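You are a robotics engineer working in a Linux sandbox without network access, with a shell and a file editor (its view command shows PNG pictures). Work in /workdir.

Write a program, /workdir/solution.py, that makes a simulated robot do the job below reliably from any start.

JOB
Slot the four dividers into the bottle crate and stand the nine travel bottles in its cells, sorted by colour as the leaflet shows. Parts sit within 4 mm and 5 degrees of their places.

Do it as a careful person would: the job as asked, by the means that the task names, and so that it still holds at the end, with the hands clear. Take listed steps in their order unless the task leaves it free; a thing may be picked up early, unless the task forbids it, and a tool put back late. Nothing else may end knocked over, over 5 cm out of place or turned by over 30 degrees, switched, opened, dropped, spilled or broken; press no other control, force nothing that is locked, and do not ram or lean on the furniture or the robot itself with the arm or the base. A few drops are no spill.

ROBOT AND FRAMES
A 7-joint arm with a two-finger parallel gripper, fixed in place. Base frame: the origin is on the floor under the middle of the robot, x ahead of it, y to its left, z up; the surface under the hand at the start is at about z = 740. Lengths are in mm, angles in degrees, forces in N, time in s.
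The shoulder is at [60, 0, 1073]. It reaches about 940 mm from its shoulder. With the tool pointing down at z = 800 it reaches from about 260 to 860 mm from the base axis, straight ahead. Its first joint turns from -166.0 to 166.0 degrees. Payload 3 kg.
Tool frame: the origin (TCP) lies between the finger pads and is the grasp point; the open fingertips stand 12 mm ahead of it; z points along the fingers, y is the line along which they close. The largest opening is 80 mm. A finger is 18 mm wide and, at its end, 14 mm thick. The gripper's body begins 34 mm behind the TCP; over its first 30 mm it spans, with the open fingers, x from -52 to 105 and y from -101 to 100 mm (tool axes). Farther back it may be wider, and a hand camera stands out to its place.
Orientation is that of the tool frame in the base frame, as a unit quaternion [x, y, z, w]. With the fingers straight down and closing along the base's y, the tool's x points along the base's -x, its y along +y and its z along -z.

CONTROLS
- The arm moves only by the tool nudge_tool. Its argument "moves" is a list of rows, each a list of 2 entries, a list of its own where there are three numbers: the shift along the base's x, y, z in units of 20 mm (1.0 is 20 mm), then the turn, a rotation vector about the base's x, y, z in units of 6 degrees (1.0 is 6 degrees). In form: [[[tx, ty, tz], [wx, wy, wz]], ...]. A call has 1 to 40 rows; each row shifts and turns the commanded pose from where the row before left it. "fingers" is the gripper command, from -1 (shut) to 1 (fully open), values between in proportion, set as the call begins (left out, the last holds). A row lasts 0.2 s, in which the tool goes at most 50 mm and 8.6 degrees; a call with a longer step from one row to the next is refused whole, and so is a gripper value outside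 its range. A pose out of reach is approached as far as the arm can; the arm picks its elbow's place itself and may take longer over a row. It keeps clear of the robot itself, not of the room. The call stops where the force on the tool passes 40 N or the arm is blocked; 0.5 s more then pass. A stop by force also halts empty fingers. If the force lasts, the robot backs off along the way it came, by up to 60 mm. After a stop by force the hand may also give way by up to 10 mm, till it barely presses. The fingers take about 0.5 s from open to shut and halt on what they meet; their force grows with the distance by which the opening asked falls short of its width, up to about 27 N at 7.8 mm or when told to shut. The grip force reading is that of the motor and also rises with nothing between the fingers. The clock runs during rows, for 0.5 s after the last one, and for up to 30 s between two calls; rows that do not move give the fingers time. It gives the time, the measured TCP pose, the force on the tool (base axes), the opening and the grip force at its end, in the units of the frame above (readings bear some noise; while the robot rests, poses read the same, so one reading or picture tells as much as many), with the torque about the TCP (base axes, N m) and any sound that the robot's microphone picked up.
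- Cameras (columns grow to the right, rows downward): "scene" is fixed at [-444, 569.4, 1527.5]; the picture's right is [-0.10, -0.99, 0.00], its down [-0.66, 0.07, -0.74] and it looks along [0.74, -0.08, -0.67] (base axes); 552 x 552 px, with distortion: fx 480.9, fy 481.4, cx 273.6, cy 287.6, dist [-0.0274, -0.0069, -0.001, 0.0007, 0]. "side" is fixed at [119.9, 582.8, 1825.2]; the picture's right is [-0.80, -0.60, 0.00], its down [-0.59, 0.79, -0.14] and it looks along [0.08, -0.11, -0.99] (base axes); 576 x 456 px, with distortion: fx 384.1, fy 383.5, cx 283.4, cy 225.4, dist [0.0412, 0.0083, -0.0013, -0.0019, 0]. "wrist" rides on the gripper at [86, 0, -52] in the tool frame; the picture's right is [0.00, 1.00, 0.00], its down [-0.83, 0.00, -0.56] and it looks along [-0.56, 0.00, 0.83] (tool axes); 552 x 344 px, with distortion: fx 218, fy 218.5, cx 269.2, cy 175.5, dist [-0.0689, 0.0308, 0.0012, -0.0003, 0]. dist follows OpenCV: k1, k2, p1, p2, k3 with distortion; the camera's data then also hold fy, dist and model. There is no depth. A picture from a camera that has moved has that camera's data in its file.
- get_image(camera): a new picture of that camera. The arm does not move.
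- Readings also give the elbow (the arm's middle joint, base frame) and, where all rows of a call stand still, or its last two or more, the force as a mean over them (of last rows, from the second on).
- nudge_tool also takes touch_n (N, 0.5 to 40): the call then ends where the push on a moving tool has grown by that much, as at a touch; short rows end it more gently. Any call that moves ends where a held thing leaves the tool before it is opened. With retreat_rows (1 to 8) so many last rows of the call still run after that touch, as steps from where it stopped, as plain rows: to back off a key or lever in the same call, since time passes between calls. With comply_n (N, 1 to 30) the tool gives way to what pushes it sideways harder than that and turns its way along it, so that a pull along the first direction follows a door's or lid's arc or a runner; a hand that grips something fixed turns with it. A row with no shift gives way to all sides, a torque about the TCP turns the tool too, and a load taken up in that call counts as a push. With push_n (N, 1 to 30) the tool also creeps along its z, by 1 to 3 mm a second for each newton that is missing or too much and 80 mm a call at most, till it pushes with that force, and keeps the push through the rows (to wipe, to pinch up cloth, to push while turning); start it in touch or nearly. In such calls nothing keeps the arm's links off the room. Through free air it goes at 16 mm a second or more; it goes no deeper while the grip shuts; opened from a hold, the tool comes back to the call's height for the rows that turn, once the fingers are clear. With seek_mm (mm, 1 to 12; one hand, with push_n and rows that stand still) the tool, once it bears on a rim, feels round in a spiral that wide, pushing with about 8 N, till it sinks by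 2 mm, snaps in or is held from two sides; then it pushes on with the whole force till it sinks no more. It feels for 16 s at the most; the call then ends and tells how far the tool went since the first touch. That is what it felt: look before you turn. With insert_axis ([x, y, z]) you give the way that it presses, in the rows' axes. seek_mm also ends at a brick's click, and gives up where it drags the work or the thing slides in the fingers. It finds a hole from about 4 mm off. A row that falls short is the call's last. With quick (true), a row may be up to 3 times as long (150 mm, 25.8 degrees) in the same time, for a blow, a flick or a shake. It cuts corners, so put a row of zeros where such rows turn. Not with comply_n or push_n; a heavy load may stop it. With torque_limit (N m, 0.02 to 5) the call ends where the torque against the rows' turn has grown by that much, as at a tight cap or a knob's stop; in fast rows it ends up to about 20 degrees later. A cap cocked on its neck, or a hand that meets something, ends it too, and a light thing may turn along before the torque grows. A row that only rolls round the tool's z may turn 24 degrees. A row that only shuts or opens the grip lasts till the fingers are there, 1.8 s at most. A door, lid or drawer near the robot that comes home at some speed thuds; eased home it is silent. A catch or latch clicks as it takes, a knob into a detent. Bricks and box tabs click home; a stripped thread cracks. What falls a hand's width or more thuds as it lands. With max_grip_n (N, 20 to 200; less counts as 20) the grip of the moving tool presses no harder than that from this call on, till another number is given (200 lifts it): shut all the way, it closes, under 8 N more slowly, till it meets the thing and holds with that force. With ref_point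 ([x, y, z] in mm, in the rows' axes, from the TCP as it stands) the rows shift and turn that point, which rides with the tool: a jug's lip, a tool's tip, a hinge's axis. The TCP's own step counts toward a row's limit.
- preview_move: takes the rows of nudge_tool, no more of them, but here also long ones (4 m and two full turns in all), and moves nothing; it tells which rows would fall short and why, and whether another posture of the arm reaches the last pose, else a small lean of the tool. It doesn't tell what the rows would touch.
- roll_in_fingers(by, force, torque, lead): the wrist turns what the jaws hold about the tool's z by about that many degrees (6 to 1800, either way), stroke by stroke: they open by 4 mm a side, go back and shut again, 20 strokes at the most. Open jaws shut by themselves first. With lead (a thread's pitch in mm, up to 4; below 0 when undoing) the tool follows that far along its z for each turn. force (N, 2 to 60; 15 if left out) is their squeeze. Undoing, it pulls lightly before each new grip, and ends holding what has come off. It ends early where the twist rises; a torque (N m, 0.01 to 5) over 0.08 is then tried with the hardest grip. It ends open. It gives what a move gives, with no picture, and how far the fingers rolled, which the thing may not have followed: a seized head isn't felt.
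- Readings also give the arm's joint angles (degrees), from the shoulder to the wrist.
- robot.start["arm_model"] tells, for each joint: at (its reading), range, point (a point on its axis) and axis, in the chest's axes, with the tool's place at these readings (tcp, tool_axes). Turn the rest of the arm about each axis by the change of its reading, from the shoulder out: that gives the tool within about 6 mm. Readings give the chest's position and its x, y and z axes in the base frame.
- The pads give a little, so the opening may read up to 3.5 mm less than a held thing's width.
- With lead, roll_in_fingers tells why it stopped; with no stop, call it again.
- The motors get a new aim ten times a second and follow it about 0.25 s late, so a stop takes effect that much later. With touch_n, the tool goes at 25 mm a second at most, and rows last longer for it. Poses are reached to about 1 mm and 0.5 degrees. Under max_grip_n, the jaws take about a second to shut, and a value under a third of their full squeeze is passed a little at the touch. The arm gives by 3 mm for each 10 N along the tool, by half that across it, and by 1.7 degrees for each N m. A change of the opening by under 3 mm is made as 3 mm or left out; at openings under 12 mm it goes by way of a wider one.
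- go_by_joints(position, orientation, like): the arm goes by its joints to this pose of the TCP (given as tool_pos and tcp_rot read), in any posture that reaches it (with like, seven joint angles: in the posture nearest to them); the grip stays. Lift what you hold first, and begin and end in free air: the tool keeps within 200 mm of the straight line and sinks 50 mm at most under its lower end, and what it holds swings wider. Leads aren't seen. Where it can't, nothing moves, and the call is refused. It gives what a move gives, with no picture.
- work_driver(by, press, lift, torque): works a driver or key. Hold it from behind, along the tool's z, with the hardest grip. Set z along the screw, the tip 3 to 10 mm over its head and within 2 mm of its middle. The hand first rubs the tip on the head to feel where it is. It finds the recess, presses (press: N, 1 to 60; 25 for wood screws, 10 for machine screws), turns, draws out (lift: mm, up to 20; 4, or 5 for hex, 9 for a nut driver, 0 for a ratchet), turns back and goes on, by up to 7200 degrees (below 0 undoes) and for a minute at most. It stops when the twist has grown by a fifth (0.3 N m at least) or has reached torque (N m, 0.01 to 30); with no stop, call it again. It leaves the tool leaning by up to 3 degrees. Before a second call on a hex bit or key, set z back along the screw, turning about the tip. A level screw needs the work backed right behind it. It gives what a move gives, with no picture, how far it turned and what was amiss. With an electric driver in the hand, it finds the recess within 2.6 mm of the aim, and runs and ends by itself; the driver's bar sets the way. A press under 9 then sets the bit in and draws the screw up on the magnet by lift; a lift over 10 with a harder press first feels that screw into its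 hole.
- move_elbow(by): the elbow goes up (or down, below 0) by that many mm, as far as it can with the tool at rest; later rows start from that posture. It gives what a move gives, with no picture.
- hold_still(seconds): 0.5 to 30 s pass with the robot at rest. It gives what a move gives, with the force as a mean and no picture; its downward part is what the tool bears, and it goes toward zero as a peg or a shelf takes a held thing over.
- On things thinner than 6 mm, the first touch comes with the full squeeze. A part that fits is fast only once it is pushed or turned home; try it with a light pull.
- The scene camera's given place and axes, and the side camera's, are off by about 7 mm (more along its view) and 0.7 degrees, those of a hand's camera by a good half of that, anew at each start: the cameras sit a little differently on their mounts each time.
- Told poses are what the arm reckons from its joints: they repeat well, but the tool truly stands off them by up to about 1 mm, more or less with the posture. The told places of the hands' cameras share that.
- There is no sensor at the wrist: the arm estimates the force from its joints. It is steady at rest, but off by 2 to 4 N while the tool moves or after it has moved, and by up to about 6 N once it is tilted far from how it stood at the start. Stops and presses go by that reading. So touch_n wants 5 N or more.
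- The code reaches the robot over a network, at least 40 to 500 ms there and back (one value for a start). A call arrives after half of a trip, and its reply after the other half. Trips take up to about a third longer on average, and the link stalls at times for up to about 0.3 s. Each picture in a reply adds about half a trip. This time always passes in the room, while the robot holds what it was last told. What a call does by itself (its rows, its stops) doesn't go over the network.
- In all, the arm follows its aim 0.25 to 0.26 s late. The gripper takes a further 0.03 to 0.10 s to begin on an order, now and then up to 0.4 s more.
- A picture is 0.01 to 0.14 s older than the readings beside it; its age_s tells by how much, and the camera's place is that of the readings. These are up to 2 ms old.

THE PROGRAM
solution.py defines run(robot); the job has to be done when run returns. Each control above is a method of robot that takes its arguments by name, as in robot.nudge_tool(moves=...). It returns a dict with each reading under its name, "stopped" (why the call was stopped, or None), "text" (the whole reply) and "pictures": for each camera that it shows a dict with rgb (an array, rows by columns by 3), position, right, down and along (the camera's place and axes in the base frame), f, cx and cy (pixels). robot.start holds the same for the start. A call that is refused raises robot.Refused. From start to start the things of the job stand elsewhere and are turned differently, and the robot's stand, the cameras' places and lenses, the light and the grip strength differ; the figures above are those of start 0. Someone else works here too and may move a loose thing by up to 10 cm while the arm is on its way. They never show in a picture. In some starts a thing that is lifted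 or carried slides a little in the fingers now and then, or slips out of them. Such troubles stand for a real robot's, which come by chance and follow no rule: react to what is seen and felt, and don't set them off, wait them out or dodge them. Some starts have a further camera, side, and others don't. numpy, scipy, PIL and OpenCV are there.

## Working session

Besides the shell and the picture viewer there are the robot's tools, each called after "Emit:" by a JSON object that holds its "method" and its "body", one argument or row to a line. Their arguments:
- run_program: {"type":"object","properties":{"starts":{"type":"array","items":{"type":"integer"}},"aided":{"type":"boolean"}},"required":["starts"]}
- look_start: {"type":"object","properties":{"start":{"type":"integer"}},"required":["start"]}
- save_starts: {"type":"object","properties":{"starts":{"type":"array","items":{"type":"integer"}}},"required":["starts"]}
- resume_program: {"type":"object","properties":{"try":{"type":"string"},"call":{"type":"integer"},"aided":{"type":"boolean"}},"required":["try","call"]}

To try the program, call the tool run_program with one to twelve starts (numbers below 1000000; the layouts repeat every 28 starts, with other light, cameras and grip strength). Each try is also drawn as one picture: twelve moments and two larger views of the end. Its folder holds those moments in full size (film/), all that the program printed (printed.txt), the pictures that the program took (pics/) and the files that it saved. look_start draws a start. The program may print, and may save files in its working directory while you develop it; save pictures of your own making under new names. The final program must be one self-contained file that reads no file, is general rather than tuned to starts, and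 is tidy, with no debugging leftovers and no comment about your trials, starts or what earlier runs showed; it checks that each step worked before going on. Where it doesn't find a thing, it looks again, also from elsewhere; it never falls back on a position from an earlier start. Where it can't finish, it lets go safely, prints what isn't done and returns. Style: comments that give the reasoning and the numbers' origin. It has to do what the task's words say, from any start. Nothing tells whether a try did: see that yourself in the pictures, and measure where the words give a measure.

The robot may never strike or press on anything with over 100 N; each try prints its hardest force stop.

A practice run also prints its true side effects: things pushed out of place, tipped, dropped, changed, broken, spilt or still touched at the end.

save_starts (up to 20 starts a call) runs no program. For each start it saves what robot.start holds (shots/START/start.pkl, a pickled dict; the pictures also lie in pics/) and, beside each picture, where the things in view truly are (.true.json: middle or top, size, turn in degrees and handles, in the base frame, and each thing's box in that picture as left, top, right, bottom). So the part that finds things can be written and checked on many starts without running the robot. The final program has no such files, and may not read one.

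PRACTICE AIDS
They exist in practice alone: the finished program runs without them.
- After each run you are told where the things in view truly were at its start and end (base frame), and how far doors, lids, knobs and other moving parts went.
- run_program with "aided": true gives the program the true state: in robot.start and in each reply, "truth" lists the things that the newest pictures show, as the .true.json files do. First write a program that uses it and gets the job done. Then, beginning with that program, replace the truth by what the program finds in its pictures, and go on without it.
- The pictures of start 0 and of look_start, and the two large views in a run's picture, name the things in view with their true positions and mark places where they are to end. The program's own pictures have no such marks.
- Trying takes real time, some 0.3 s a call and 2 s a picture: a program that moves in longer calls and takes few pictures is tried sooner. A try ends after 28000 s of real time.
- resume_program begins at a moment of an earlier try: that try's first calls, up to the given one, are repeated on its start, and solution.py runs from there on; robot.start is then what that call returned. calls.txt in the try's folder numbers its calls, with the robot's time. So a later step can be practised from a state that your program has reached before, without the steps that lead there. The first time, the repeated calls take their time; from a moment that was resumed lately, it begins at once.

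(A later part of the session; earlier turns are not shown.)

```bash
cd /workdir && cat src/35_fit.py src/40_find.py
```

```text
# ---------------------------------------------------------------------------- fitting shapes to edges

# How far a fit may move a thing, as standard deviations along and about the thing's own axes.
NEARBY = (10, 10, 10, 8, 8, 15)
UPRIGHT = (10, 10, 4, 0.3, 0.3, 15)
SLIDING = (30, 30, 0.01, 0.001, 0.001, 20)
IN_RACK = (30, 30, 0.5, 3, 0.1, 20)     # a divider may lean by some 3 degrees between its rails
IN_PLACE = (3, 3, 4, 1.5, 1.5, 4)
SEATED = (3, 3, 0.3, 0.2, 0.2, 4)
# These count in the base's and in the tool's axes. Flat pads fix a part sideways; along them it can slide and swing.
RESTING = (10, 10, 1, 0.5, 0.5, 15)
GRIPPED = {Divider: (3, 0.8, 0.8, 0.1, 0.2, 0.3), Bottle: (1.5, 0.7, 0.3, 0.2, 0.2, 3)}
SLID = {Divider: (4, 0.8, 3, 0.1, 2, 0.3), Bottle: (3, 0.7, 3, 0.5, 1, 3)}


def match_edges(thing, view, others, reach):
    """Pair the thing's visible edges with those in the picture, up to `reach` pixels away.

    Gives the points (base frame), how many pixels each moves across its edge for a mm along
    the base's axes, the pixels it is off, and the edges' clarity and colour class.
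    """
    eye = view.eye
    spacing = np.clip(np.linalg.norm(thing.position - eye) / 50, 2.5, 8)
    groups = thing.edges(apply(inverse(thing.frame), eye), spacing)
    if reach > 5:   # from afar, edges with no colour to tell them by are too easily mixed up
        groups = [group for group in groups if group[2]]
    points = apply(thing.frame, np.vstack([group[0] for group in groups]))
    directions = np.vstack([group[1] for group in groups]) @ thing.frame[:3, :3].T
    colours = np.concatenate([np.full(len(group[0]), group[2] or "") for group in groups])
    # Points are drawn toward the eye a little, so that what touches the thing does not hide it.
    lifted = points + 3 * unit(eye - points)
    pixels, visible = view.sees(lifted, [other for other in others if other is not thing], 1.0)
    visible[visible] = ~thing.hides(eye, lifted[visible], -0.7)
    points, directions, pixels, colours = points[visible], directions[visible], pixels[visible], colours[visible]
    rates = (view.project(points[:, None] + 0.1 * np.eye(3))[0] - pixels[:, None]) / 0.1
    normals = unit(np.einsum("ni,nij->nj", directions, rates))[:, ::-1] * [1, -1]
    off, clarity = np.zeros(len(points)), np.zeros(len(points))
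    for colour in set(colours):
        same = colours == colour
        off[same], clarity[same] = view.find_edges(pixels[same], normals[same], reach, colour)
    return points, np.einsum("nij,nj->ni", rates, normals), off, clarity, colours


def influence(frame, points, rates):
    """How the pixels follow a small shift and turn along a frame's own axes."""
    lever = np.radians(np.cross(points - frame[:3, 3], rates))
    return np.c_[rates @ frame[:3, :3], lever @ frame[:3, :3]]


def edge_weights(off, clarity, reach):
    """Wrong pairings are many, so their pull falls off fast beyond a third of the reach."""
    return clarity / (1 + (off / max(0.5, reach / 3)) ** 2) ** 2


def fit(thing, views, others, freedom, reaches=(8, 5, 3, 2, 2), about=None):
    """Move the thing till its edges lie on those in the views; gives the share that then do.

    It is held to its pose as loosely as `freedom` says, along and about the axes of the frame `about` or its own.
    """
    handle = about = thing.frame if about is None else about
    mount = inverse(about) @ thing.frame
    # Two more unknowns take up the haze of body and cap, which would else be taken for a change in distance.
    stiffness = np.diag(1 / np.square(np.r_[freedom, 1, 1]))
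    step, share = np.zeros(8), 0.0
    for reach in reaches:
        matches = [match_edges(thing, view, others, reach) for view in views]
        points, rates, off, clarity, colours = (np.concatenate(column) for column in zip(*matches))
        if len(points) < 8:
            return 0.0
        haze = thing.HAZE * np.linalg.norm(rates, axis=1) + 0.3     # and 0.3 pixels of blur
        rows = np.c_[influence(handle, points, rates), haze * np.isin(colours, COLOURS), haze * (colours == "neutral")]
        strayed = inverse(about) @ handle
        strayed = np.r_[strayed[:3, 3], rotation_vector(strayed), 0, 0]
        step[:6] = 0
        for _ in range(4):
            weighted = rows.T * edge_weights(off - rows @ step, clarity, reach)
            step = np.linalg.solve(weighted @ rows + stiffness, weighted @ off - stiffness @ strayed)
        handle = handle @ step_pose(step[:6])
        thing.frame = handle @ mount
        share = np.mean((np.abs(off - rows @ step) < 1.0) & (clarity > 0.1))
    return share


def calibrate(lens, crate, views, others):
    """Find the wrist camera's true place from views of the crate with the tool turned about.

    The unknowns are the camera's place on its mount (told to about 4 mm and 0.4 degrees), the
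    crate's place on the level table, and a small error of the arm for each view.
    """
    spread = np.r_[[4] * 3, [0.5] * 3, 30, 30, 10, 0.001, 0.001, 20, ([0.3] * 3 + [0.03] * 3) * len(views)]
    for reach in (14, 10, 6, 4, 3, 2, 2):
        blocks, offs, clarities = [], [], []
        for index, view in enumerate(views):
            points, rates, off, clarity, _ = match_edges(crate, view, others, reach)
            block = np.zeros((len(points), len(spread)))
            block[:, :6] = block[:, 12 + 6 * index:18 + 6 * index] = -influence(view.frame, points, rates)
            block[:, 6:12] = influence(crate.frame, points, rates)
            blocks.append(block), offs.append(off), clarities.append(clarity)
        rows, off, clarity = np.vstack(blocks), np.concatenate(offs), np.concatenate(clarities)
        strayed = np.r_[lens.correction[:3, 3], rotation_vector(lens.correction), np.zeros(len(spread) - 6)]
        step = np.zeros(len(spread))
        for _ in range(4):
            weighted = rows.T * 4 * edge_weights(off - rows @ step, clarity, reach)
            step = np.linalg.solve(weighted @ rows + np.diag(spread ** -2), weighted @ off - strayed / spread ** 2)
        lens.correction = lens.correction @ step_pose(step[:6])
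        crate.frame = crate.frame @ step_pose(step[6:12])
    return np.mean((np.abs(off - rows @ step) < 1.0) & (clarity > 0.1))


# ---------------------------------------------------------------------------- finding things

def poll(views, points, names, screens=()):
    """For each colour class, the share of the views that show it where each point appears.

    A view has no say on a point that one of the `screens` hides from it. Points that few
    views see come out low in all classes.
    """
    total, count = np.zeros((len(names), len(points)), np.float32), np.zeros(len(points), np.float32)
    for view in views:
        classes, visible = view.read(points, names)
        for screen in screens:
            visible[visible] = ~screen.hides(view.eye, points[visible], -0.5)
        total += classes * visible
        count += visible
    return dict(zip(names, total / np.maximum(count + 0.3, 1.3)))


class Plan:
    """A map of the table top and what is above it, on a square grid."""

    def __init__(self, low, high, cell):
        self.low, self.cell = np.asarray(low, float), cell
        self.xs, self.ys = (np.arange(a, b, cell) for a, b in zip(low, high))

    def poll(self, views, heights, names, screens=()):
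        """Shares of colour classes, indexed by x, y and, for several heights, height."""
        shape = (len(self.xs), len(self.ys)) + np.shape(heights)
        shares = poll(views, lattice(self.xs, self.ys, np.atleast_1d(heights)), names, screens)
        return {name: share.reshape(shape) for name, share in shares.items()}

    def match(self, layers, reach, yaws, count=1, apart=50.0):
        """The best places for a pattern, as (score, x, y, yaw).

        Each layer is a map and a function of the pattern's own x and y that tells where that
        map counts; the score is the sum of the maps' means over those regions.
        """
        span = np.arange(-int(reach / self.cell), int(reach / self.cell) + 1) * self.cell
        dx, dy = np.meshgrid(span, span, indexing="ij")
        scores = []
        for yaw in np.radians(yaws):
            x, y = dx * np.cos(yaw) + dy * np.sin(yaw), dy * np.cos(yaw) - dx * np.sin(yaw)
            kernels = [region(x, y).astype(np.float32) for _, region in layers]
            scores.append(sum(cv2.filter2D(layer, -1, kernel / kernel.sum(), borderType=cv2.BORDER_CONSTANT)
                              for (layer, _), kernel in zip(layers, kernels)))
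        best, which = np.max(scores, axis=0), np.argmax(scores, axis=0)
        places = []
        for _ in range(count):
            i, j = np.unravel_index(best.argmax(), best.shape)
            places.append((best[i, j], self.xs[i], self.ys[j], yaws[which[i, j]]))
            best[np.hypot(self.xs[:, None] - self.xs[i], self.ys - self.ys[j]) < apart] = -np.inf
        return places


def band(half_x, half_y, inner, outer):
    """The region between two distances from a rectangle's outline, counted outward."""
    def region(x, y):
        distance = np.maximum(np.abs(x) - half_x, np.abs(y) - half_y)
        return (distance > inner) & (distance <= outer)
    return region


def find_table(views):
    plan = Plan((-1000, -1000), (1001, 1001), 20.0)
    green = ndimage.binary_opening(plan.poll(views, NOMINAL_TABLE, ["table"])["table"] > 0.5, np.ones((3, 3)))
    return Table(lattice(plan.xs, plan.ys)[green.ravel()]) if green.any() else None


def find_crate(views, plan, table):
    """The crate: a wooden rim with no wood round it. Its labelled side is not told yet."""
    wood = plan.poll(views, table + Crate.HEIGHT, ["wood"])["wood"]
    size = Crate.HALF_X, Crate.HALF_Y
    (score, x, y, yaw), = plan.match([(wood, band(*size, -12, 0)), (-wood, band(*size, 6, 26))],
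                                     160, np.arange(0, 180, 4))
    return Crate(upright(x, y, table, yaw)) if score > 0.2 else None


def face_label(crate, views, others):
    """Turn the crate's frame to its label; tells whether the label could be seen.

    The label has a bar for each column in the colour of its bottles, as the leaflet sorts them.
    """
    bars = lattice([-1, 0, 1], np.arange(-18, 19, 6), np.arange(26, 44, 2))
    points = np.c_[bars[:, 0] * Crate.PITCH_X + bars[:, 1], np.full(len(bars), -Crate.HALF_Y), bars[:, 2]]
    scores = []
    for frame in (crate.frame, crate.frame @ turn(Z, 180)):
        facing = [view for view in views if unit(apply(inverse(frame), view.eye) + Crate.HALF_Y * Y)[1] < -0.15]
        shares = poll(facing, apply(frame, points), COLOURS[:2], others)
        scores.append(shares["pink"][bars[:, 0] == -1].mean() + shares["teal"][bars[:, 0] == 0].mean())
    if scores[1] > scores[0]:
        crate.frame = crate.frame @ turn(Z, 180)
    return max(scores) > 0.05 + 2 * min(scores)


def find_boards(views, plan, table):
    shares = plan.poll(views, table + Board.HEIGHT, ["board", "table"])
    contrast = shares["board"] - shares["table"]
    size = Board.HALF, Board.HALF
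    places = plan.match([(contrast, band(*size, -40, 0)), (-contrast, band(*size, 0, 20))],
                        215, np.arange(0, 90, 3), count=2, apart=2 * Board.HALF)
    return [Board(upright(x, y, table, yaw)) for score, x, y, yaw in places if score > 0.6]


def find_leaflet(views, plan, table):
    """The leaflet: the foot of a pale sheet, with bare table before it and at its two ends."""
    shares = plan.poll(views, table, ["neutral", "table"])
    contrast = shares["neutral"] - shares["table"]
    half = Leaflet.HALF
    layers = [(contrast, lambda x, y: (np.abs(x) < half) & (y > 0) & (y < 25)),
              (-contrast, lambda x, y: (np.abs(x) < half) & (y < 0) & (y > -25)),
              (contrast / 2, lambda x, y: (np.abs(np.abs(x) - half + 15) < 15) & (y > 0) & (y < 25)),
              (-contrast / 2, lambda x, y: (np.abs(np.abs(x) - half - 15) < 15) & (y > 0) & (y < 25))]
    (score, x, y, yaw), = plan.match(layers, half + 35, np.arange(0, 360, 3))
    return Leaflet(upright(x, y, table, yaw)) if score > 1.2 else None


def divider_quality(divider, views, others):
    """How well the views show grey all along the divider's upper part and none past its ends."""
    xs = np.r_[-divider.half - 12, np.linspace(8 - divider.half, divider.half - 8, 12), divider.half + 12]
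    points = lattice(xs, [0], (-3, -12, -24))
    screens = [other for other in others if other is not divider]
    grey = poll(views, apply(divider.frame, points), ["neutral"], screens)["neutral"].reshape(len(xs), -1).mean(1)
    return grey[1:-1].reshape(6, 2).mean(1).min() - 0.7 * grey[[0, -1]].max()


def find_dividers(views, board, wanted, others):
    """Dividers that stand in their racks on a board: thin grey lines at the height of their upper edges."""
    plan = Plan(board.position[:2] - 200, board.position[:2] + 200, 3.0)
    top = board.position[2] + Board.HEIGHT + Divider.HEIGHT
    grey = plan.poll(views, top - 4, ["neutral"], others)["neutral"]
    candidates = []
    for kind in DIVIDERS:
        half = Divider.LENGTHS[kind] / 2
        layers = [(grey, band(half, 0, -9, plan.cell * 0.6)),
                  (-0.6 * grey, band(half, 0, 7, 16)),
                  (-0.4 * grey, lambda x, y: (np.abs(np.abs(x) - half - 17) < 13) & (np.abs(y) < 3))]
        for _, x, y, yaw in plan.match(layers, half + 32, np.arange(0, 180, 2), wanted[kind] and 8, apart=30):
            divider = Divider(upright(x, y, top, yaw), kind)
            share = fit(divider, views, others, IN_RACK, (6, 4, 3, 2))
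            candidates.append((share * divider_quality(divider, views, others), divider))
    found = []
    for quality, divider in sorted(candidates, key=itemgetter(0), reverse=True):
        middle = apply(divider.frame, lattice((-30, 0, 30), [0], [-20]))
        needed = sum(other.kind == divider.kind for other in found) < wanted[divider.kind]
        free = all(other.distance(middle).min() > 10 for other in found + others)
        if quality > 0.15 and needed and free and board.bears(divider):
            found.append(divider)
    return found


# Points just inside a bottle's body and cap, at which a guess of its pose is tested.
BODY_POINTS = np.vstack([oblong(0.75, z, 8) for z in np.linspace(-60, 36, 6)])
CAP_POINTS = np.vstack([oblong(0.75, z, 8) for z in (50, 62)])

# How much each colour class speaks for a body or a cap being where it is seen. Ground speaks
# against it, but less so where a bottle can look like it: teal at a glancing angle like the
# table, and the orange bottles' white label like a board.
EVIDENCE = {"pink": {"pink": 1.2, "table": -1.5, "board": -1.5, "wood": -0.7},
            "teal": {"teal": 2.0, "table": -0.5, "board": -1.5, "wood": -0.7},
            "orange": {"orange": 1.5, "tan": 1.5, "wood": -0.5, "table": -1.5, "board": -0.7},
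            "cap": {"neutral": 1.0, "table": -1.0, "board": -1.0, "wood": -1.0, "pink": -0.5, "teal": -0.5}}


def evidence(shares, name):
    return sum(weight * shares[seen] for seen, weight in EVIDENCE[name].items())


def bottle_evidence(bottle, views, others):
    """What speaks for a body of each colour, and for a cap, where the bottle is thought to be."""
    screens = [other for other in others if other is not bottle]
    trunk = bottle.at(bottle.frame @ shift(z=Bottle.SHOULDER - Bottle.HALF))   # it may hide its own cap
    body = poll(views, apply(bottle.frame, BODY_POINTS), CLASSES, screens)
    cap = poll(views, apply(bottle.frame, CAP_POINTS), CLASSES, screens + [trunk])
    return {name: evidence(cap if name == "cap" else body, name).mean() for name in EVIDENCE}


def bottle_quality(bottle, share, views, others):
    """From 0 to 1, given the share of its edges that fit.

    A cap takes on some colour from what is near it, so it only has to be no ground.
    """
    seen = bottle_evidence(bottle, views, others)
    return share * np.sqrt(ramp(seen[bottle.colour], 0, 0.6)) * ramp(seen["cap"], -0.5, 0.1)


def is_borne(bottle, table, others):
    """Whether a bottle reaches down to the table or a board, or else lies on the crate."""
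    skin = bottle.skin
    bearers = [other for other in others if isinstance(other, (Crate, Divider))]
    return (-6 < skin[:, 2].min() - table.height < Board.HEIGHT + 8
            or any(-6 < bearer.distance(skin).min() < 6 for bearer in bearers))


def best_bottle(views, guesses, colour, table, others, freedom=NEARBY):
    """Fit a bottle from the guessed poses in turn; gives the best one's quality and that bottle."""
    best = (0.0, None)
    for frame in guesses:
        bottle = Bottle(frame, colour)
        share = fit(bottle, views, others, freedom, (6, 4, 3, 2, 2))
        middle = apply(bottle.frame, lattice([0], [0], (-40, -20, 0, 20, 40)))
        if is_borne(bottle, table, others) and all(other.distance(middle).min() > 3 for other in others):
            best = max(best, (bottle_quality(bottle, share, views, others), bottle), key=itemgetter(0))
        if best[0] > 0.8:
            break
    return best


def find_standing_bottles(views, table, wanted, others):
    """Bottles that stand on the table, on a board or in the crate, found by their white caps."""
    plan, middle = Plan(table.low, table.high, 4.0), table.height + Board.HEIGHT / 2 + Bottle.HALF
    caps = evidence(plan.poll(views, middle + Bottle.HALF - 10, CLASSES, others), "cap")
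    layers = [(caps, band(21, 11, -30, 0)), (-0.5 * caps, band(26, 15, 6, 22))]
    found = []
    for score, x, y, yaw in plan.match(layers, 60, np.arange(0, 180, 15), count=18, apart=30):
        guess = Bottle(upright(x, y, middle, yaw), None)
        seen = bottle_evidence(guess, views, others + found)
        colour = max(COLOURS, key=seen.get)
        if score > 0.5 and seen[colour] > 0 and sum(other.colour == colour for other in found) < wanted[colour]:
            guesses = [guess.frame @ turn(Z, angle) for angle in (0, 60, 120)]
            quality, bottle = best_bottle(views, guesses, colour, table, others + found, UPRIGHT)
            if quality > 0.3:
                found.append(bottle)
    return found


def fallen_attitudes():
    """The ways a bottle can lean or lie, on a side or on an edge, with its foot at height 0."""
    frames = [turn(Z, yaw) @ turn(Y, tilt) @ turn(Z, roll)
              for yaw in range(0, 360, 12) for tilt in (25, 45, 65, 90) for roll in (0, 90)]
    return [shift(z=-apply(frame, Bottle.SKIN)[:, 2].min()) @ frame for frame in frames]


def guess_fallen_bottle(views, spot, colour, others):
    """The likeliest poses, a few, of a bottle that rests on a level near the spot and lies over it."""
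    cell = 5.0
    plan, heights = Plan(spot[:2] - 125, spot[:2] + 126, cell), spot[2] + np.arange(0, 155, cell)
    shares = plan.poll(views, heights, CLASSES, others)
    volumes = evidence(shares, colour), evidence(shares, "cap")
    points = lattice(plan.xs, plan.ys, heights)
    for thing in others:
        taken = thing.distance(points).reshape(volumes[0].shape) < 0
        volumes[0][taken] = volumes[1][taken] = -1
    places = spot + lattice(np.arange(-50, 51, cell), np.arange(-50, 51, cell), (0, 2 * cell))
    guesses = []
    for attitude in fallen_attitudes():
        score = 0
        for volume, probes, weight in zip(volumes, (BODY_POINTS, CAP_POINTS), (0.7, 0.3)):
            cells = ((places[:, None] + apply(attitude, probes) - points[0]) / cell).round().astype(int)
            score = score + weight * volume[tuple(np.moveaxis(cells, -1, 0))].mean(1)
        guesses.append((score.max(), shift(*places[score.argmax()]) @ attitude))
    guesses.sort(key=itemgetter(0), reverse=True)
    chosen = []
    for score, frame in guesses:
        unlike = all(frame[:3, 2] @ other[:3, 2] < 0.9 or abs(frame[:3, 0] @ other[:3, 0]) < 0.7 for other in chosen)
        if score > max(0.15, guesses[0][0] - 0.2) and unlike and len(chosen) < 4:
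            chosen.append(frame)
    return chosen


def locate_bottle(views, spot, colour, table, others):
    """The fallen bottle that best explains its colour at a spot, and before it its quality."""
    high = spot[2] > table.height + Divider.HEIGHT    # then it may lie on top of the dividers
    floors = table.height + np.array([0, Crate.FLOOR + Divider.HEIGHT - 5][:1 + high])
    guesses = [guess for floor in floors for guess in guess_fallen_bottle(views, np.r_[spot[:2], floor], colour, others)]
    quality, bottle = best_bottle(views, guesses, colour, table, others)
    if bottle:      # poses moved by a cap's length, or turned end for end, are easily mixed up
        guesses = [bottle.frame @ turn(X, flip) @ shift(z=along) for flip in (0, 180) for along in (0, -20, -10, 20)]
        quality, bottle = best_bottle(views, guesses, colour, table, others)
    return quality, bottle


def slot_contrast(divider, views, others):
    """How much a divider's slots differ in brightness from the plate beside them, in the views that face it."""
    x, z = Divider.SLOTS[divider.kind]
    points = apply(divider.frame, lattice(np.add.outer(both(x), (0, -7, 7)).ravel(), [0], z + np.arange(-12, 13, 4)))
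    contrasts = [0.0]
    for view in views:
        if abs(unit(view.eye - divider.position) @ divider.frame[:3, 1]) > 0.3:
            slot, *beside = poll([view], points, ["light"], others)["light"].reshape(2, 3, -1).swapaxes(0, 1)
            contrasts += list(np.abs(slot - beside).min(0)[np.min([slot, *beside], axis=0) > 0])
    return np.mean(contrasts)


def face_slots(divider, views, others):
    """Turn a fallen divider's frame the right way up, which only its slots tell. It rarely lands upside down."""
    twins = [divider, divider.at(divider.frame @ shift(z=-Divider.HEIGHT) @ turn(Y, 180))]
    divider.frame = max(twins, key=lambda twin: slot_contrast(twin, views, others) + 0.004 * twin.frame[2, 2]).frame


def plate_quality(divider, views, others):
    """How well the views show grey inside a fallen divider's outline and none round it."""
    inner, outer = (poll(views, apply(divider.frame, divider.ring(out)), ["grey"], others)["grey"] for out in (-5, 5))
    return inner.mean() - outer.mean()


def locate_divider(views, spot, kind, table, others):
    """The fallen divider that best explains the grey at a spot, and before it its quality.

    It can lie in any attitude, so a swarm of poses is drawn at random, and the best are bred with ever smaller changes.
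    """
    cell, divider, random = 4.0, Divider(np.eye(4), kind), np.random.default_rng(0)
    plan, heights = Plan(spot[:2] - 150, spot[:2] + 151, cell), table.height + np.arange(-8, 150, cell)
    grey = plan.poll(views, heights, ["grey"], others)["grey"] * (heights > table.height - 5)
    corner, lift = np.r_[plan.low, heights[0]], Divider.HEIGHT / 2 * Z

    def mean_grey(turns, places, out):
        points = np.einsum("nij,pj->inp", turns.as_matrix(), divider.ring(out) + lift) + (places - corner).T[..., None]
        return ndimage.map_coordinates(grey, points / cell, order=1).mean(1)

    best = (0.0, None)
    for slope in (10, 45):
        turns = Rotation.from_euler("xyz", random.normal((90, 0, 0), (slope, slope / 2, 180), (4000, 3)), degrees=True)
        places = random.normal(spot, (35, 35, 15), (4000, 3))
        for spread in (12, 9, 7, 5, 3, 2, 1, 0):
            parents = np.argsort(0.8 * mean_grey(turns, places, 6) - mean_grey(turns, places, -5))[:100].repeat(40)
            turns = Rotation.from_rotvec(random.normal(0, spread, (4000, 3)), degrees=True) * turns[parents]
            places = random.normal(places[parents], spread)
        found = divider.at(pose(places[0], turns[0].as_matrix()) @ shift(*lift))
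        quality = fit(found, views, others, NEARBY, (6, 4, 3, 2, 2)) * ramp(plate_quality(found, views, others), 0, 0.5)
        if quality > best[0]:
            face_slots(found, views, others)
            best = (quality, found)
    return best


def find_fallen_parts(views, table, kinds, others):
    """Parts that lie or lean, one for each entry of `kinds`: dividers, or bottles of one colour.

    Places where all views agree on their colour are tried, the clearest first.
    """
    plan = Plan(table.low - 20, table.high + 20, 10.0)
    columns, heights = lattice(plan.xs, plan.ys), table.height + np.arange(15, 125, 15)
    if kinds[0] in DIVIDERS:
        locate, heat = locate_divider, plan.poll(views, heights - 10, ["grey"], others)["grey"] ** 2
    else:
        locate, heat = locate_bottle, np.clip(evidence(plan.poll(views, heights, CLASSES, others), kinds[0]), 0, None)
    heat = ndimage.gaussian_filter(heat, (1.2, 1.2, 0.7)).reshape(len(columns), -1)
    heat[table.inset(columns) < -30] = 0
    found, kinds = [], list(kinds)
    for _ in range(len(kinds) + 3):
        if heat.max() < 0.08 or not kinds:
            break
        column, level = np.unravel_index(heat.argmax(), heat.shape)
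        spot, tried = np.r_[columns[column], heights[level]], columns[[column]]
        quality, part = max((locate(views, spot, kind, table, others + found) for kind in set(kinds)), key=itemgetter(0))
        if quality > 0.4:
            found.append(part)
            kinds.remove(part.kind)
            tried = part.skin[:, :2]
        heat[np.linalg.norm(columns[:, None] - tried, axis=-1).min(1) < 30] = 0
    return found
```

```bash
cd /workdir && cat src/50_arm.py src/70_world.py src/75_scout.py
```

```text
# ---------------------------------------------------------------------------- the arm

class Kinematics:
    """The arm's joints as the robot describes them, to plan for reach and for room round the links."""

    WRIST_BACK = 207.0      # from the TCP back along the tool to the level of the wrist's joints
    LINK_RADIUS = 65.0
    SLACK = 5.0
    STRETCHED = 38.0        # the elbow is straight at 27 degrees, where the arm loses control of its reach

    def __init__(self, start):
        model = start["arm_model"]
        chest = pose(start["chest position"], np.transpose(start["chest axes"]))
        self.rest = np.array(model["at"])
        self.points = apply(chest, model["point"])
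        self.axes = unit(np.array(model["axis"]) @ chest[:3, :3].T)
        self.tool = chest @ pose(model["tcp"], np.transpose(model["tool_axes"]))
        self.shoulder = self.points[0]
        self.low, self.high = (np.array(model["range"]) + [10, -10]).T
        self.low[3], self.high[3] = self.STRETCHED, self.high[3] + 3

    def chain(self, joints):
        """The tool's pose, and each joint's point and axis."""
        turns = np.tile(np.eye(4), (len(joints), 1, 1))
        turns[:, :3, :3] = Rotation.from_rotvec(self.axes * (joints - self.rest)[:, None], degrees=True).as_matrix()
        turns[:, :3, 3] = self.points - np.einsum("nij,nj->ni", turns[:, :3, :3], self.points)
        frames = np.array(list(itertools.accumulate(turns, np.matmul)))
        points = np.einsum("nij,nj->ni", frames[:, :3, :3], self.points) + frames[:, :3, 3]
        return frames[-1] @ self.tool, points, np.einsum("nij,nj->ni", frames[:, :3, :3], self.axes)

    def solve(self, target, joints=None, slack=0.0):
        """Joint angles for a tool pose with the elbow up, near the given ones; None if out of reach.

        The joints stay well off their limits, or by `slack` degrees less.
        """
        back = target[:3, 3] - self.WRIST_BACK * target[:3, 2] - self.shoulder
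        if np.linalg.norm(back) > 820:   # upper arm, forearm and wrist in one line
            return None
        if joints is None:
            azimuth = heading(back)
            middle = (self.low[6] + self.high[6]) / 2
            joints = np.array([azimuth, 20, 0, 100, 0, 60, middle + wrap(azimuth + 90 - heading(target[:3, 1]) - middle)])
        scale = np.array([1, 1, 1, 4, 4, 4])
        upright_elbow = np.diag([0, 0, 0.01, 0, 0, 0, 0])
        for _ in range(25):
            tool, points, axes = self.chain(joints)
            error = scale * step_between(tool, target)
            if np.linalg.norm(error) < 0.3:
                return joints
            rates = scale * np.c_[np.radians(np.cross(axes, tool[:3, 3] - points)), axes]
            step = np.linalg.solve(rates @ rates.T + 0.1 * np.eye(7) + upright_elbow, rates @ error - upright_elbow @ joints)
            joints = np.clip(joints + step / max(1, np.abs(step).max() / 25), self.low - slack, self.high + slack)
        return None

    def arc(self, start, end):
        """The tool's poses as the joints turn evenly from one set of angles to another."""
        return [self.chain(joints)[0] for joints in np.linspace(start, end, int(np.abs(end - start).max() / 8) + 2)]

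    def links(self, joints):
        """Centres of balls that hold the forearm and the wrist."""
        _, points, axes = self.chain(joints)
        return np.vstack([np.linspace(points[3], points[4], 6), points[5] + np.outer((-50, 50), axes[5])])

    def strain(self, point):
        """How far a point lies off the ring round the shoulder in which the tool can be turned every way."""
        return max(0.0, abs(np.linalg.norm((point - self.shoulder)[:2]) - 550) - 170)

    def drawn_in(self, frame, height, radius):
        """The pose raised to a height, its wrist no farther from the shoulder than `radius`."""
        out = (frame[:3, 3] - self.WRIST_BACK * frame[:3, 2] - self.shoulder)[:2]
        wanted = np.clip(np.linalg.norm(out), 300, radius)
        return shift(*(wanted * unit(out) - out), height - frame[2, 3]) @ frame


class Arm:
    """Moves the tool and keeps the last readings."""

    ROW_SHIFT, ROW_TURN, ROWS = 45.0, 8.0, 40    # within a call's limits
    TOUCH = 8.0                                  # twice the error of the force reading

    def __init__(self, robot):
        self.robot, self.model = robot, Kinematics(robot.start)
        self.holding = False
        self.take(robot.start)
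        self.aim = self.tool     # rows count from the commanded pose, which no reply tells

    def take(self, reply):
        self.tool = pose(reply["tool_pos"], Rotation.from_quat(reply["tcp_rot"]).as_matrix())
        self.joints = np.array(reply["joint angles"])
        self.opening, self.force = reply["finger_gap"], np.array(reply["wrist_force"])
        self.stopped = reply["stopped"]

    def finish(self, reply, target):
        """Tells whether the tool has got to the target."""
        self.take(reply)
        distance, angle = gap_between(self.tool, target)
        arrived = not self.stopped and distance < 4 and angle < 2
        self.aim = target if arrived else self.tool
        if self.holding and self.opening < 1:
            self.holding = False
            raise Trouble("the part slipped out of the fingers")
        return arrived

    def attempt(self, *targets, pace=1.0, **options):
        """Go in straight lines through the targets; tells whether the tool got there."""
        rows, last = [], self.aim
        for target in targets:
            step = step_between(last, target)
            count = int(max(np.linalg.norm(step[:3]) / self.ROW_SHIFT, np.linalg.norm(step[3:]) / self.ROW_TURN) / pace) + 1
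            rows += [[(step[:3] / count / 20).tolist(), (step[3:] / count / 6).tolist()]] * count
            last = target
        for first in range(0, len(rows), self.ROWS):
            reply = self.robot.nudge_tool(moves=rows[first:first + self.ROWS], **options)
            if reply["stopped"]:
                break
        return self.finish(reply, last)

    def move(self, *targets, **options):
        if not self.attempt(*targets, **options):
            raise Trouble(self.stopped or "the arm fell short")

    def feel(self, *targets):
        """Go slowly and stop at a touch; tells whether the tool got there."""
        return self.attempt(*targets, touch_n=self.TOUCH)

    def settle(self, target):
        """Come to a pose always from the same side, so that the joints' friction leaves the same error."""
        sideways = unit(np.cross(Z, target[:3, 3]))
        self.move(stepped(target, np.r_[3 * sideways + 8 * Z, -1.5 * Z]), target, pace=0.2)

    def travel(self, target):
        """Swing round to a pose in free air. Going by joints keeps the elbow up and the wrist unwound."""
        goal = self.model.solve(target, slack=self.model.SLACK)
        if goal is None:
            raise Trouble("a pose is out of reach")
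        legs = int(abs(goal[0] - self.joints[0] + goal[2] - self.joints[2]) / 50) + 1   # a long arc is refused
        for joints in np.linspace(self.joints, goal, legs + 1)[1:]:
            frame = target if np.allclose(joints, goal) else self.model.chain(joints)[0]
            quaternion = Rotation.from_matrix(frame[:3, :3]).as_quat()
            try:
                reply = self.robot.go_by_joints(position=frame[:3, 3].tolist(), orientation=quaternion.tolist(),
                                                like=joints.tolist())
            except self.robot.Refused:
                self.move(*self.model.arc(self.joints, joints)[1:-1], frame)
                continue
            if not self.finish(reply, frame):
                raise Trouble(self.stopped or "the arm fell short")

    def set_fingers(self, opening):
        self.holding = False
        fingers = float(np.clip(2 * opening / Hand.WIDEST - 1, -1, 1))
        self.take(self.robot.nudge_tool(moves=[[[0, 0, 0], [0, 0, 0]]] * 3, fingers=fingers))

    def grip(self):
        self.set_fingers(0)
        self.holding = self.opening > 1


# ---------------------------------------------------------------------------- keeping track of things

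class World:
    """Where everything is, as last seen."""

    def __init__(self):
        self.lens = Lens()
        self.table = self.crate = self.leaflet = None
        self.boards, self.racks = [], []
        self.loose = []                 # parts that are neither in their places nor in the hand
        self.placed = {}                # parts by their entries in PLACES
        self.held = self.grip = None    # the part in the hand, and the grip on it as last seen
        self.doubts = Counter()         # how often a glance did not find a thing where it should be

    def things(self, *but):
        everything = [self.crate, self.leaflet, *self.boards, *self.racks, *self.loose, *self.placed.values()]
        return [thing for thing in everything if thing and thing not in but]

    def screens(self, *but):
        """The things that can hide others."""
        return [thing for thing in self.things(*but) if not thing.GROUND]

    def undone(self):
        return [place for place in PLACES if place not in self.placed]

    def missing(self):
        """How many parts of each kind are not accounted for."""
        counts = Counter(kind for kind, _ in PLACES)
        counts.subtract(part.kind for part in [*self.loose, *self.placed.values(), self.held] if part)
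        return counts

    def remove(self, part):
        self.loose = [other for other in self.loose if other is not part]
        self.placed = {place: other for place, other in self.placed.items() if other is not part}

    def in_crate(self, part):
        x, y, _ = np.abs(apply(inverse(self.crate.frame), part.position))
        return x < Crate.HALF_X and y < Crate.HALF_Y

    def on_board(self, part):
        return any(board.bears(part) for board in self.boards)

    def is_bare(self, point):
        """Whether the table under a point has neither a board nor the crate on it."""
        return all(thing.distance(np.r_[point[:2], thing.position[2] + 1]) > 0 for thing in [self.crate, *self.boards])

    def sits_in(self, part, place):
        """Whether a part is down in that place. Grooves and cells then hold it as nearly as the job asks."""
        off = inverse(self.crate.place(*place)) @ part.frame
        turned = abs(wrap(heading(off[:3, 0]), 180))
        return np.linalg.norm(off[:2, 3]) < 8 and abs(off[2, 3]) < 4 and tilt_of(off) < 7 and turned < 15

    def settle(self, part):
        """Note a loose part that sits in a place of its kind, or set one that stands on what it stands on.

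        Either is known better than a fit can tell.
        """
        for place in self.undone():
            if place[0] == part.kind and self.sits_in(part, place):
                self.remove(part)
                self.placed[place], part.frame = part, self.crate.place(*place)
                return
        floor = self.table.height + (Crate.FLOOR if self.in_crate(part) else Board.HEIGHT * self.on_board(part))
        height = floor + part.STANDING
        if tilt_of(part.frame) < (10 if isinstance(part, Divider) else 5) and abs(part.position[2] - height) < 5:
            part.frame = upright(*part.position[:2], height, heading(part.frame[:3, 0]))

    def put_crate(self, frame):
        """What is in the crate goes with it."""
        self.crate.frame = frame
        for place, part in self.placed.items():
            part.frame = self.crate.place(*place)

    def follow_crate(self, views):
        """Refit the crate; tells whether it is seen about where it was."""
        crate = self.crate.at(self.crate.frame)
        if fit(crate, views, self.screens(self.crate), (10, 10, 0.01, 0.001, 0.001, 5)) < 0.5:
            return False
        self.put_crate(crate.frame)
        return True

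    def find_fixtures(self, views):
        """The table, the crate, the boards and the leaflet; tells whether the first two were found."""
        self.table = self.table or find_table(views)
        if not self.table:
            return False
        low, high, height = self.table.low - 40, self.table.high + 40, self.table.height
        if not (self.crate and self.follow_crate(views)):
            crate = find_crate(views, Plan(low, high, 4.0), height)
            if not crate or fit(crate, views, (), SLIDING if self.crate else (30, 30, 5, 0.001, 0.001, 20)) < 0.25:
                return False
            if self.crate:
                facing = crate.frame[:3, 0] @ self.crate.frame[:3, 0] > 0
                self.put_crate(crate.frame @ turn(Z, 0 if facing else 180))
                self.follow_crate(views)
            else:
                self.crate = crate
        self.boards = find_boards(views, Plan(low, high, 6.0), height) or self.boards
        self.leaflet = find_leaflet(views, Plan(low, high, 6.0), height) or self.leaflet
        for thing in self.boards + [self.leaflet] * bool(self.leaflet):
            fit(thing, views, [self.crate], SLIDING)
        return True

    def confirm(self, part, views):
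        """Refit a part in several views; tells whether it is there."""
        screens, inside = self.screens(part), part.stands and self.in_crate(part)
        freedom = NEARBY
        if part.stands:
            freedom = IN_PLACE if inside else IN_RACK if isinstance(part, Divider) else UPRIGHT if tilt_of(part.frame) < 3 else NEARBY
        share = fit(part, views, screens, freedom, (6, 4, 3, 2))
        if isinstance(part, Bottle):
            if inside:      # little more than its cap is seen
                return share > 0.35 and bottle_evidence(part, views, screens)["cap"] > 0.3
            return is_borne(part, self.table, screens) and bottle_quality(part, share, views, screens) > 0.35
        if not part.stands:
            return share * plate_quality(part, views, screens) > 0.25
        # One that is caught halfway down its grooves still has its ends right, which is up to half of its edges.
        return share * divider_quality(part, views, screens) > 0.12 and (share > 0.55 or not inside)

    def review(self, views):
        """Strike off the placed parts that are not seen in their places. Bottles hide the dividers, but also prove them."""
        bottles = {place: part for place, part in self.placed.items() if isinstance(part, Bottle)}
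        for place, part in list((bottles or self.placed).items()):
            if not (self.confirm(part, views) and self.sits_in(part, place)):
                self.remove(part)
            part.frame = self.crate.place(*place)

    def measure(self, place, views):
        """Where in its cell a placed bottle stands; as the crate is fitted in the same views, their errors cancel."""
        twin = self.placed[place].at(self.crate.place(*place))
        share = fit(twin, views, self.screens(self.placed[place]), SEATED, (6, 4, 3, 2))
        return twin.frame if share > 0.5 else self.crate.place(*place)

    def search_grooves(self, views):
        """A divider that slips over its place may fall right into it."""
        for place in self.undone():
            if place[0] in DIVIDERS and self.missing()[place[0]]:
                divider = Divider(self.crate.place(*place), place[0])
                if self.confirm(divider, views) and self.sits_in(divider, place):
                    self.placed[place] = divider.at(self.crate.place(*place))

    def search_cells(self, views):
        """A bottle that has got into a cell shows little more than its cap; what is missing helps to tell its colour."""
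        for place in self.undone():
            colours = [colour for colour in COLOURS if self.missing()[colour]]
            bottle = place[0] in COLOURS and colours and Bottle(self.crate.place(*place), None)
            if bottle and all(part.distance(bottle.position) > 0 for part in self.loose):
                seen = bottle_evidence(bottle, views, self.screens())
                bottle = Bottle(bottle.frame, max(colours, key=seen.get))
                if seen["cap"] > 0.5 and self.confirm(bottle, views) and self.sits_in(bottle, place):
                    self.loose.append(bottle)

    def find_parts(self, views):
        """Drop the parts that are no longer where they were, and search for all that are missing."""
        for view in views:
            view.set_apart(self.crate)
            view.keep_to_table(self.table, self.leaflet, [thing for thing in self.things() if isinstance(thing, Divider) and thing.stands])
        self.review(views)
        self.loose = [part for part in self.loose if self.confirm(part, views)]
        if any(self.missing()[kind] for kind in COLOURS):
            self.loose += find_standing_bottles(views, self.table, self.missing(), self.screens())
        # The dividers have a board to themselves, so the one with fewer bottles comes first.
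        for board in sorted(self.boards, key=lambda board: sum(board.bears(part) for part in self.loose if part.kind in COLOURS)):
            if any(self.missing()[kind] for kind in DIVIDERS):
                self.loose += find_dividers(views, board, self.missing(), self.screens())
        self.search_grooves(views)
        for group in [(colour,) for colour in COLOURS] + [DIVIDERS]:
            kinds = [kind for kind in self.missing().elements() if kind in group]
            if kinds:
                self.loose += find_fallen_parts(views, self.table, kinds, self.screens())
        if self.placed:
            self.search_cells(views)
        for part in self.loose:
            self.settle(part)

    def doubt(self, thing, name):
        """A doubt that surveys have twice found groundless is not raised again."""
        self.doubts[thing] += 1
        if self.doubts[thing] <= 2:
            raise Trouble(f"{name} is no longer where it was")

    def watch(self, view):
        """Raise Trouble if the picture shows bare ground where a bottle or the crate should be."""
        view.set_apart(self.crate)
        for bottle in self.loose:
            if isinstance(bottle, Bottle):
                seen = bottle_evidence(bottle, [view], self.screens())
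                if seen["cap"] < -0.1 and seen[bottle.colour] < 0.05 or seen[bottle.colour] < -0.3:
                    self.doubt(bottle, f"a {bottle.name}")
        shares = poll([view], self.crate.rim, ["table", "wood"], self.screens(self.crate))
        if shares["table"].sum() > max(4, 0.4 * shares["wood"].sum()):
            self.doubt(self.crate, "the crate")


# ---------------------------------------------------------------------------- getting about and looking

class Scout:
    """Takes the hand about at carrying height, and takes the pictures."""

    RINGS = ((350, 15), (520, 22), (680, 15))    # for a survey: the TCP's distance from the shoulder, and its lean
    SWEEP, WIDEST = 22.0, 100.0                  # degrees between its pictures, and from straight ahead at most

    def __init__(self, arm, world, planner):
        self.arm, self.world, self.planner = arm, world, planner
        self.way_out = []           # poses through which the hand gets back to carrying height
        self.azimuths = None
        self.calibrated = self.oriented = False

    def free_radius(self):
        """How far out the hand can swing round. Only the leaflet is high enough to be in a held part's way."""
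        if not (self.world.held and self.world.leaflet):
            return FAR
        skin = self.world.leaflet.skin
        high = skin[skin[:, 2] > self.world.table.height + CARRY - 2 * Bottle.HALF - 30]
        return np.clip(np.linalg.norm(high[:, :2] - self.arm.model.shoulder[:2], axis=1).min() - 110, 350, FAR)

    def rise(self):
        """Get back to carrying height the way the hand came."""
        way, self.way_out = self.way_out, []
        height = (self.world.table.height if self.world.table else NOMINAL_TABLE) + CARRY
        last = way[-1] if way else self.arm.aim
        way.append(self.arm.model.drawn_in(last, max(height, last[2, 3]), self.free_radius()))
        if max(gap_between(self.arm.aim, way[-1])) > 2 and not self.arm.attempt(*way):
            self.arm.move(way[-1])

    def go_over(self, frame):
        """Go to a pose at carrying height."""
        self.rise()
        gate = self.arm.model.drawn_in(frame, frame[2, 3], self.free_radius())
        self.arm.travel(gate)
        if gap_between(gate, frame)[0] > 1:
            self.arm.move(frame)

    def look(self, masked=True):
        """A picture; unless `masked`, the held part is not hidden from the fits."""
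        picture, held = self.arm.robot.get_image(camera="wrist")["pictures"]["wrist"], self.world.held
        riders = [Hand(self.arm.tool, self.arm.opening, whole=False)]
        if held:
            held.frame = self.arm.tool @ inverse(self.world.grip.held)
            riders += [held.at(held.frame)] * masked
        return View(picture, self.world.lens, riders)

    def look_at_held(self):
        """Measure how the part lies in the fingers.

        Its height and tilt there are known better from the grip than a picture tells, so it is only
        taken to have slid or swung where that fits clearly better.
        """
        view, part, tool = self.look(masked=False), self.world.held, self.arm.tool
        screens, best = self.world.screens(), part.at(part.frame)
        best_score = fit(best, [view], screens, GRIPPED[type(part)], (8, 5, 3, 2), about=tool)
        for slip in sorted(lattice((0, 8, -8, 16, -16), [0], (0, 8, 16, 24, -8), [0], (0, 8, -8), [0]), key=np.linalg.norm):
            if best_score > 0.82 - 0.005 * np.linalg.norm(slip):
                break
            guess = part.at(tool @ step_pose(slip) @ inverse(tool) @ part.frame)
            share = fit(guess, [view], screens, SLID[type(part)], (12, 8, 5, 3, 2), about=tool)
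            score = share - 0.1 - 0.004 * sum(gap_between(part.frame, guess.frame))
            if score > best_score:
                best, best_score = guess, score
        if best_score < 0.3:
            raise Trouble(f"the {part.name} lies strangely in the fingers")
        part.frame = best.frame
        self.world.grip = self.world.grip._replace(held=inverse(part.frame) @ tool)
        view.riders.append(best)
        return view

    def ring_point(self, azimuth, radius, height):
        out = radius * np.array([np.cos(np.radians(azimuth)), np.sin(np.radians(azimuth))])
        return np.r_[self.arm.model.shoulder[:2] + out, height]

    def look_from(self, azimuth, radius, lean, yaw=0.0):
        self.go_over(pointing_down(self.ring_point(azimuth, radius, NOMINAL_TABLE + CARRY + 10), azimuth + yaw, lean))
        return self.look()

    def sweep(self):
        """Pictures along the first ring, to either side for as long as the table goes on."""
        start = heading(self.arm.tool[:3, 3] - self.arm.model.shoulder)
        views = {start: self.look_from(start, *self.RINGS[0])}
        for step in (-self.SWEEP, self.SWEEP):
            azimuth = start
            while abs(azimuth + step) < self.WIDEST:
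                wedge = lattice(azimuth + step * np.linspace(1, 2.2, 8), range(300, 900, 20), [NOMINAL_TABLE])
                if poll([views[azimuth]], np.array([self.ring_point(*at) for at in wedge]), ["table"])["table"].mean() < 0.06:
                    break
                azimuth += step
                views[azimuth] = self.look_from(azimuth, *self.RINGS[0])
        self.azimuths = sorted(views)
        return list(views.values())

    def look_round(self, yaw):
        """Pictures of the whole table from rings round the robot; with a yaw, from between the usual places."""
        views = [] if self.azimuths else self.sweep()
        for radius, lean in self.RINGS[bool(views):]:
            radius = min(radius, self.free_radius())
            here = heading(self.arm.tool[:3, 3] - self.arm.model.shoulder)
            backward = abs(self.azimuths[0] - here) > abs(self.azimuths[-1] - here)
            for azimuth in self.azimuths[::-1 if backward else 1]:
                views.append(self.look_from(azimuth + yaw / 5, radius, lean, yaw))
        return views

    def look_at(self, point, yaw, lean, height):
        """A picture with the point a little above its middle, clear of the fingers; None if the hand cannot get there."""
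        frame = pointing_down((0, 0, height), yaw, lean)
        eye, ray = apply(frame, (86, 0, -52)), frame[:3, :3] @ (-0.42, 0, 0.91)
        frame = shift(*(point - eye - ray * (point[2] - eye[2]) / ray[2])) @ frame
        room = self.planner.room()
        way = [frame, room.over(frame)]
        if not (room.reaches(way) and room.clears(Hand(frame, Hand.WIDEST), way, 15)):
            return None
        self.go_over(way[-1])
        self.way_out = way[1:]
        self.arm.move(frame)
        return self.look()

    def look_at_crate(self, angles, height):
        """Pictures of the crate, for pairs of the tool's yaw from the crate's side and its lean."""
        crate = self.world.crate
        outward = heading(crate.position - self.arm.model.shoulder)
        front = outward + wrap(heading(crate.frame[:3, 1]) - outward, 180)
        top = apply(crate.frame, (0, 0, Crate.HEIGHT))
        views = [self.look_at(top, front + yaw, lean, crate.position[2] + height) for yaw, lean in angles]
        return [view for view in views if view]

    def survey(self):
        """Find everything anew; what is not found is looked for from other places as well."""
        world, views = self.world, []
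        if not world.held:
            self.rise()
            self.arm.set_fingers(Hand.WIDEST)
        for yaw in (0, -45, 45):
            views += self.look_round(yaw)
            if not world.find_fixtures(views):
                continue
            if not self.calibrated:
                close = self.look_at_crate(((-60, 0), (0, 25), (90, 0), (90, 25), (0, 0)), 210)
                self.calibrated = len(close) > 2 and calibrate(world.lens, world.crate, close, ()) > 0.6
                world.table.height = world.crate.position[2]
                views += close
                world.find_fixtures(views)
            world.find_parts(views)
            self.oriented = self.oriented or face_label(world.crate, views, world.screens(world.crate))
            if self.calibrated and self.oriented and not +world.missing():
                return
        if not (world.crate and self.calibrated and self.oriented):
            raise Trouble("the crate or its label was not found")
```

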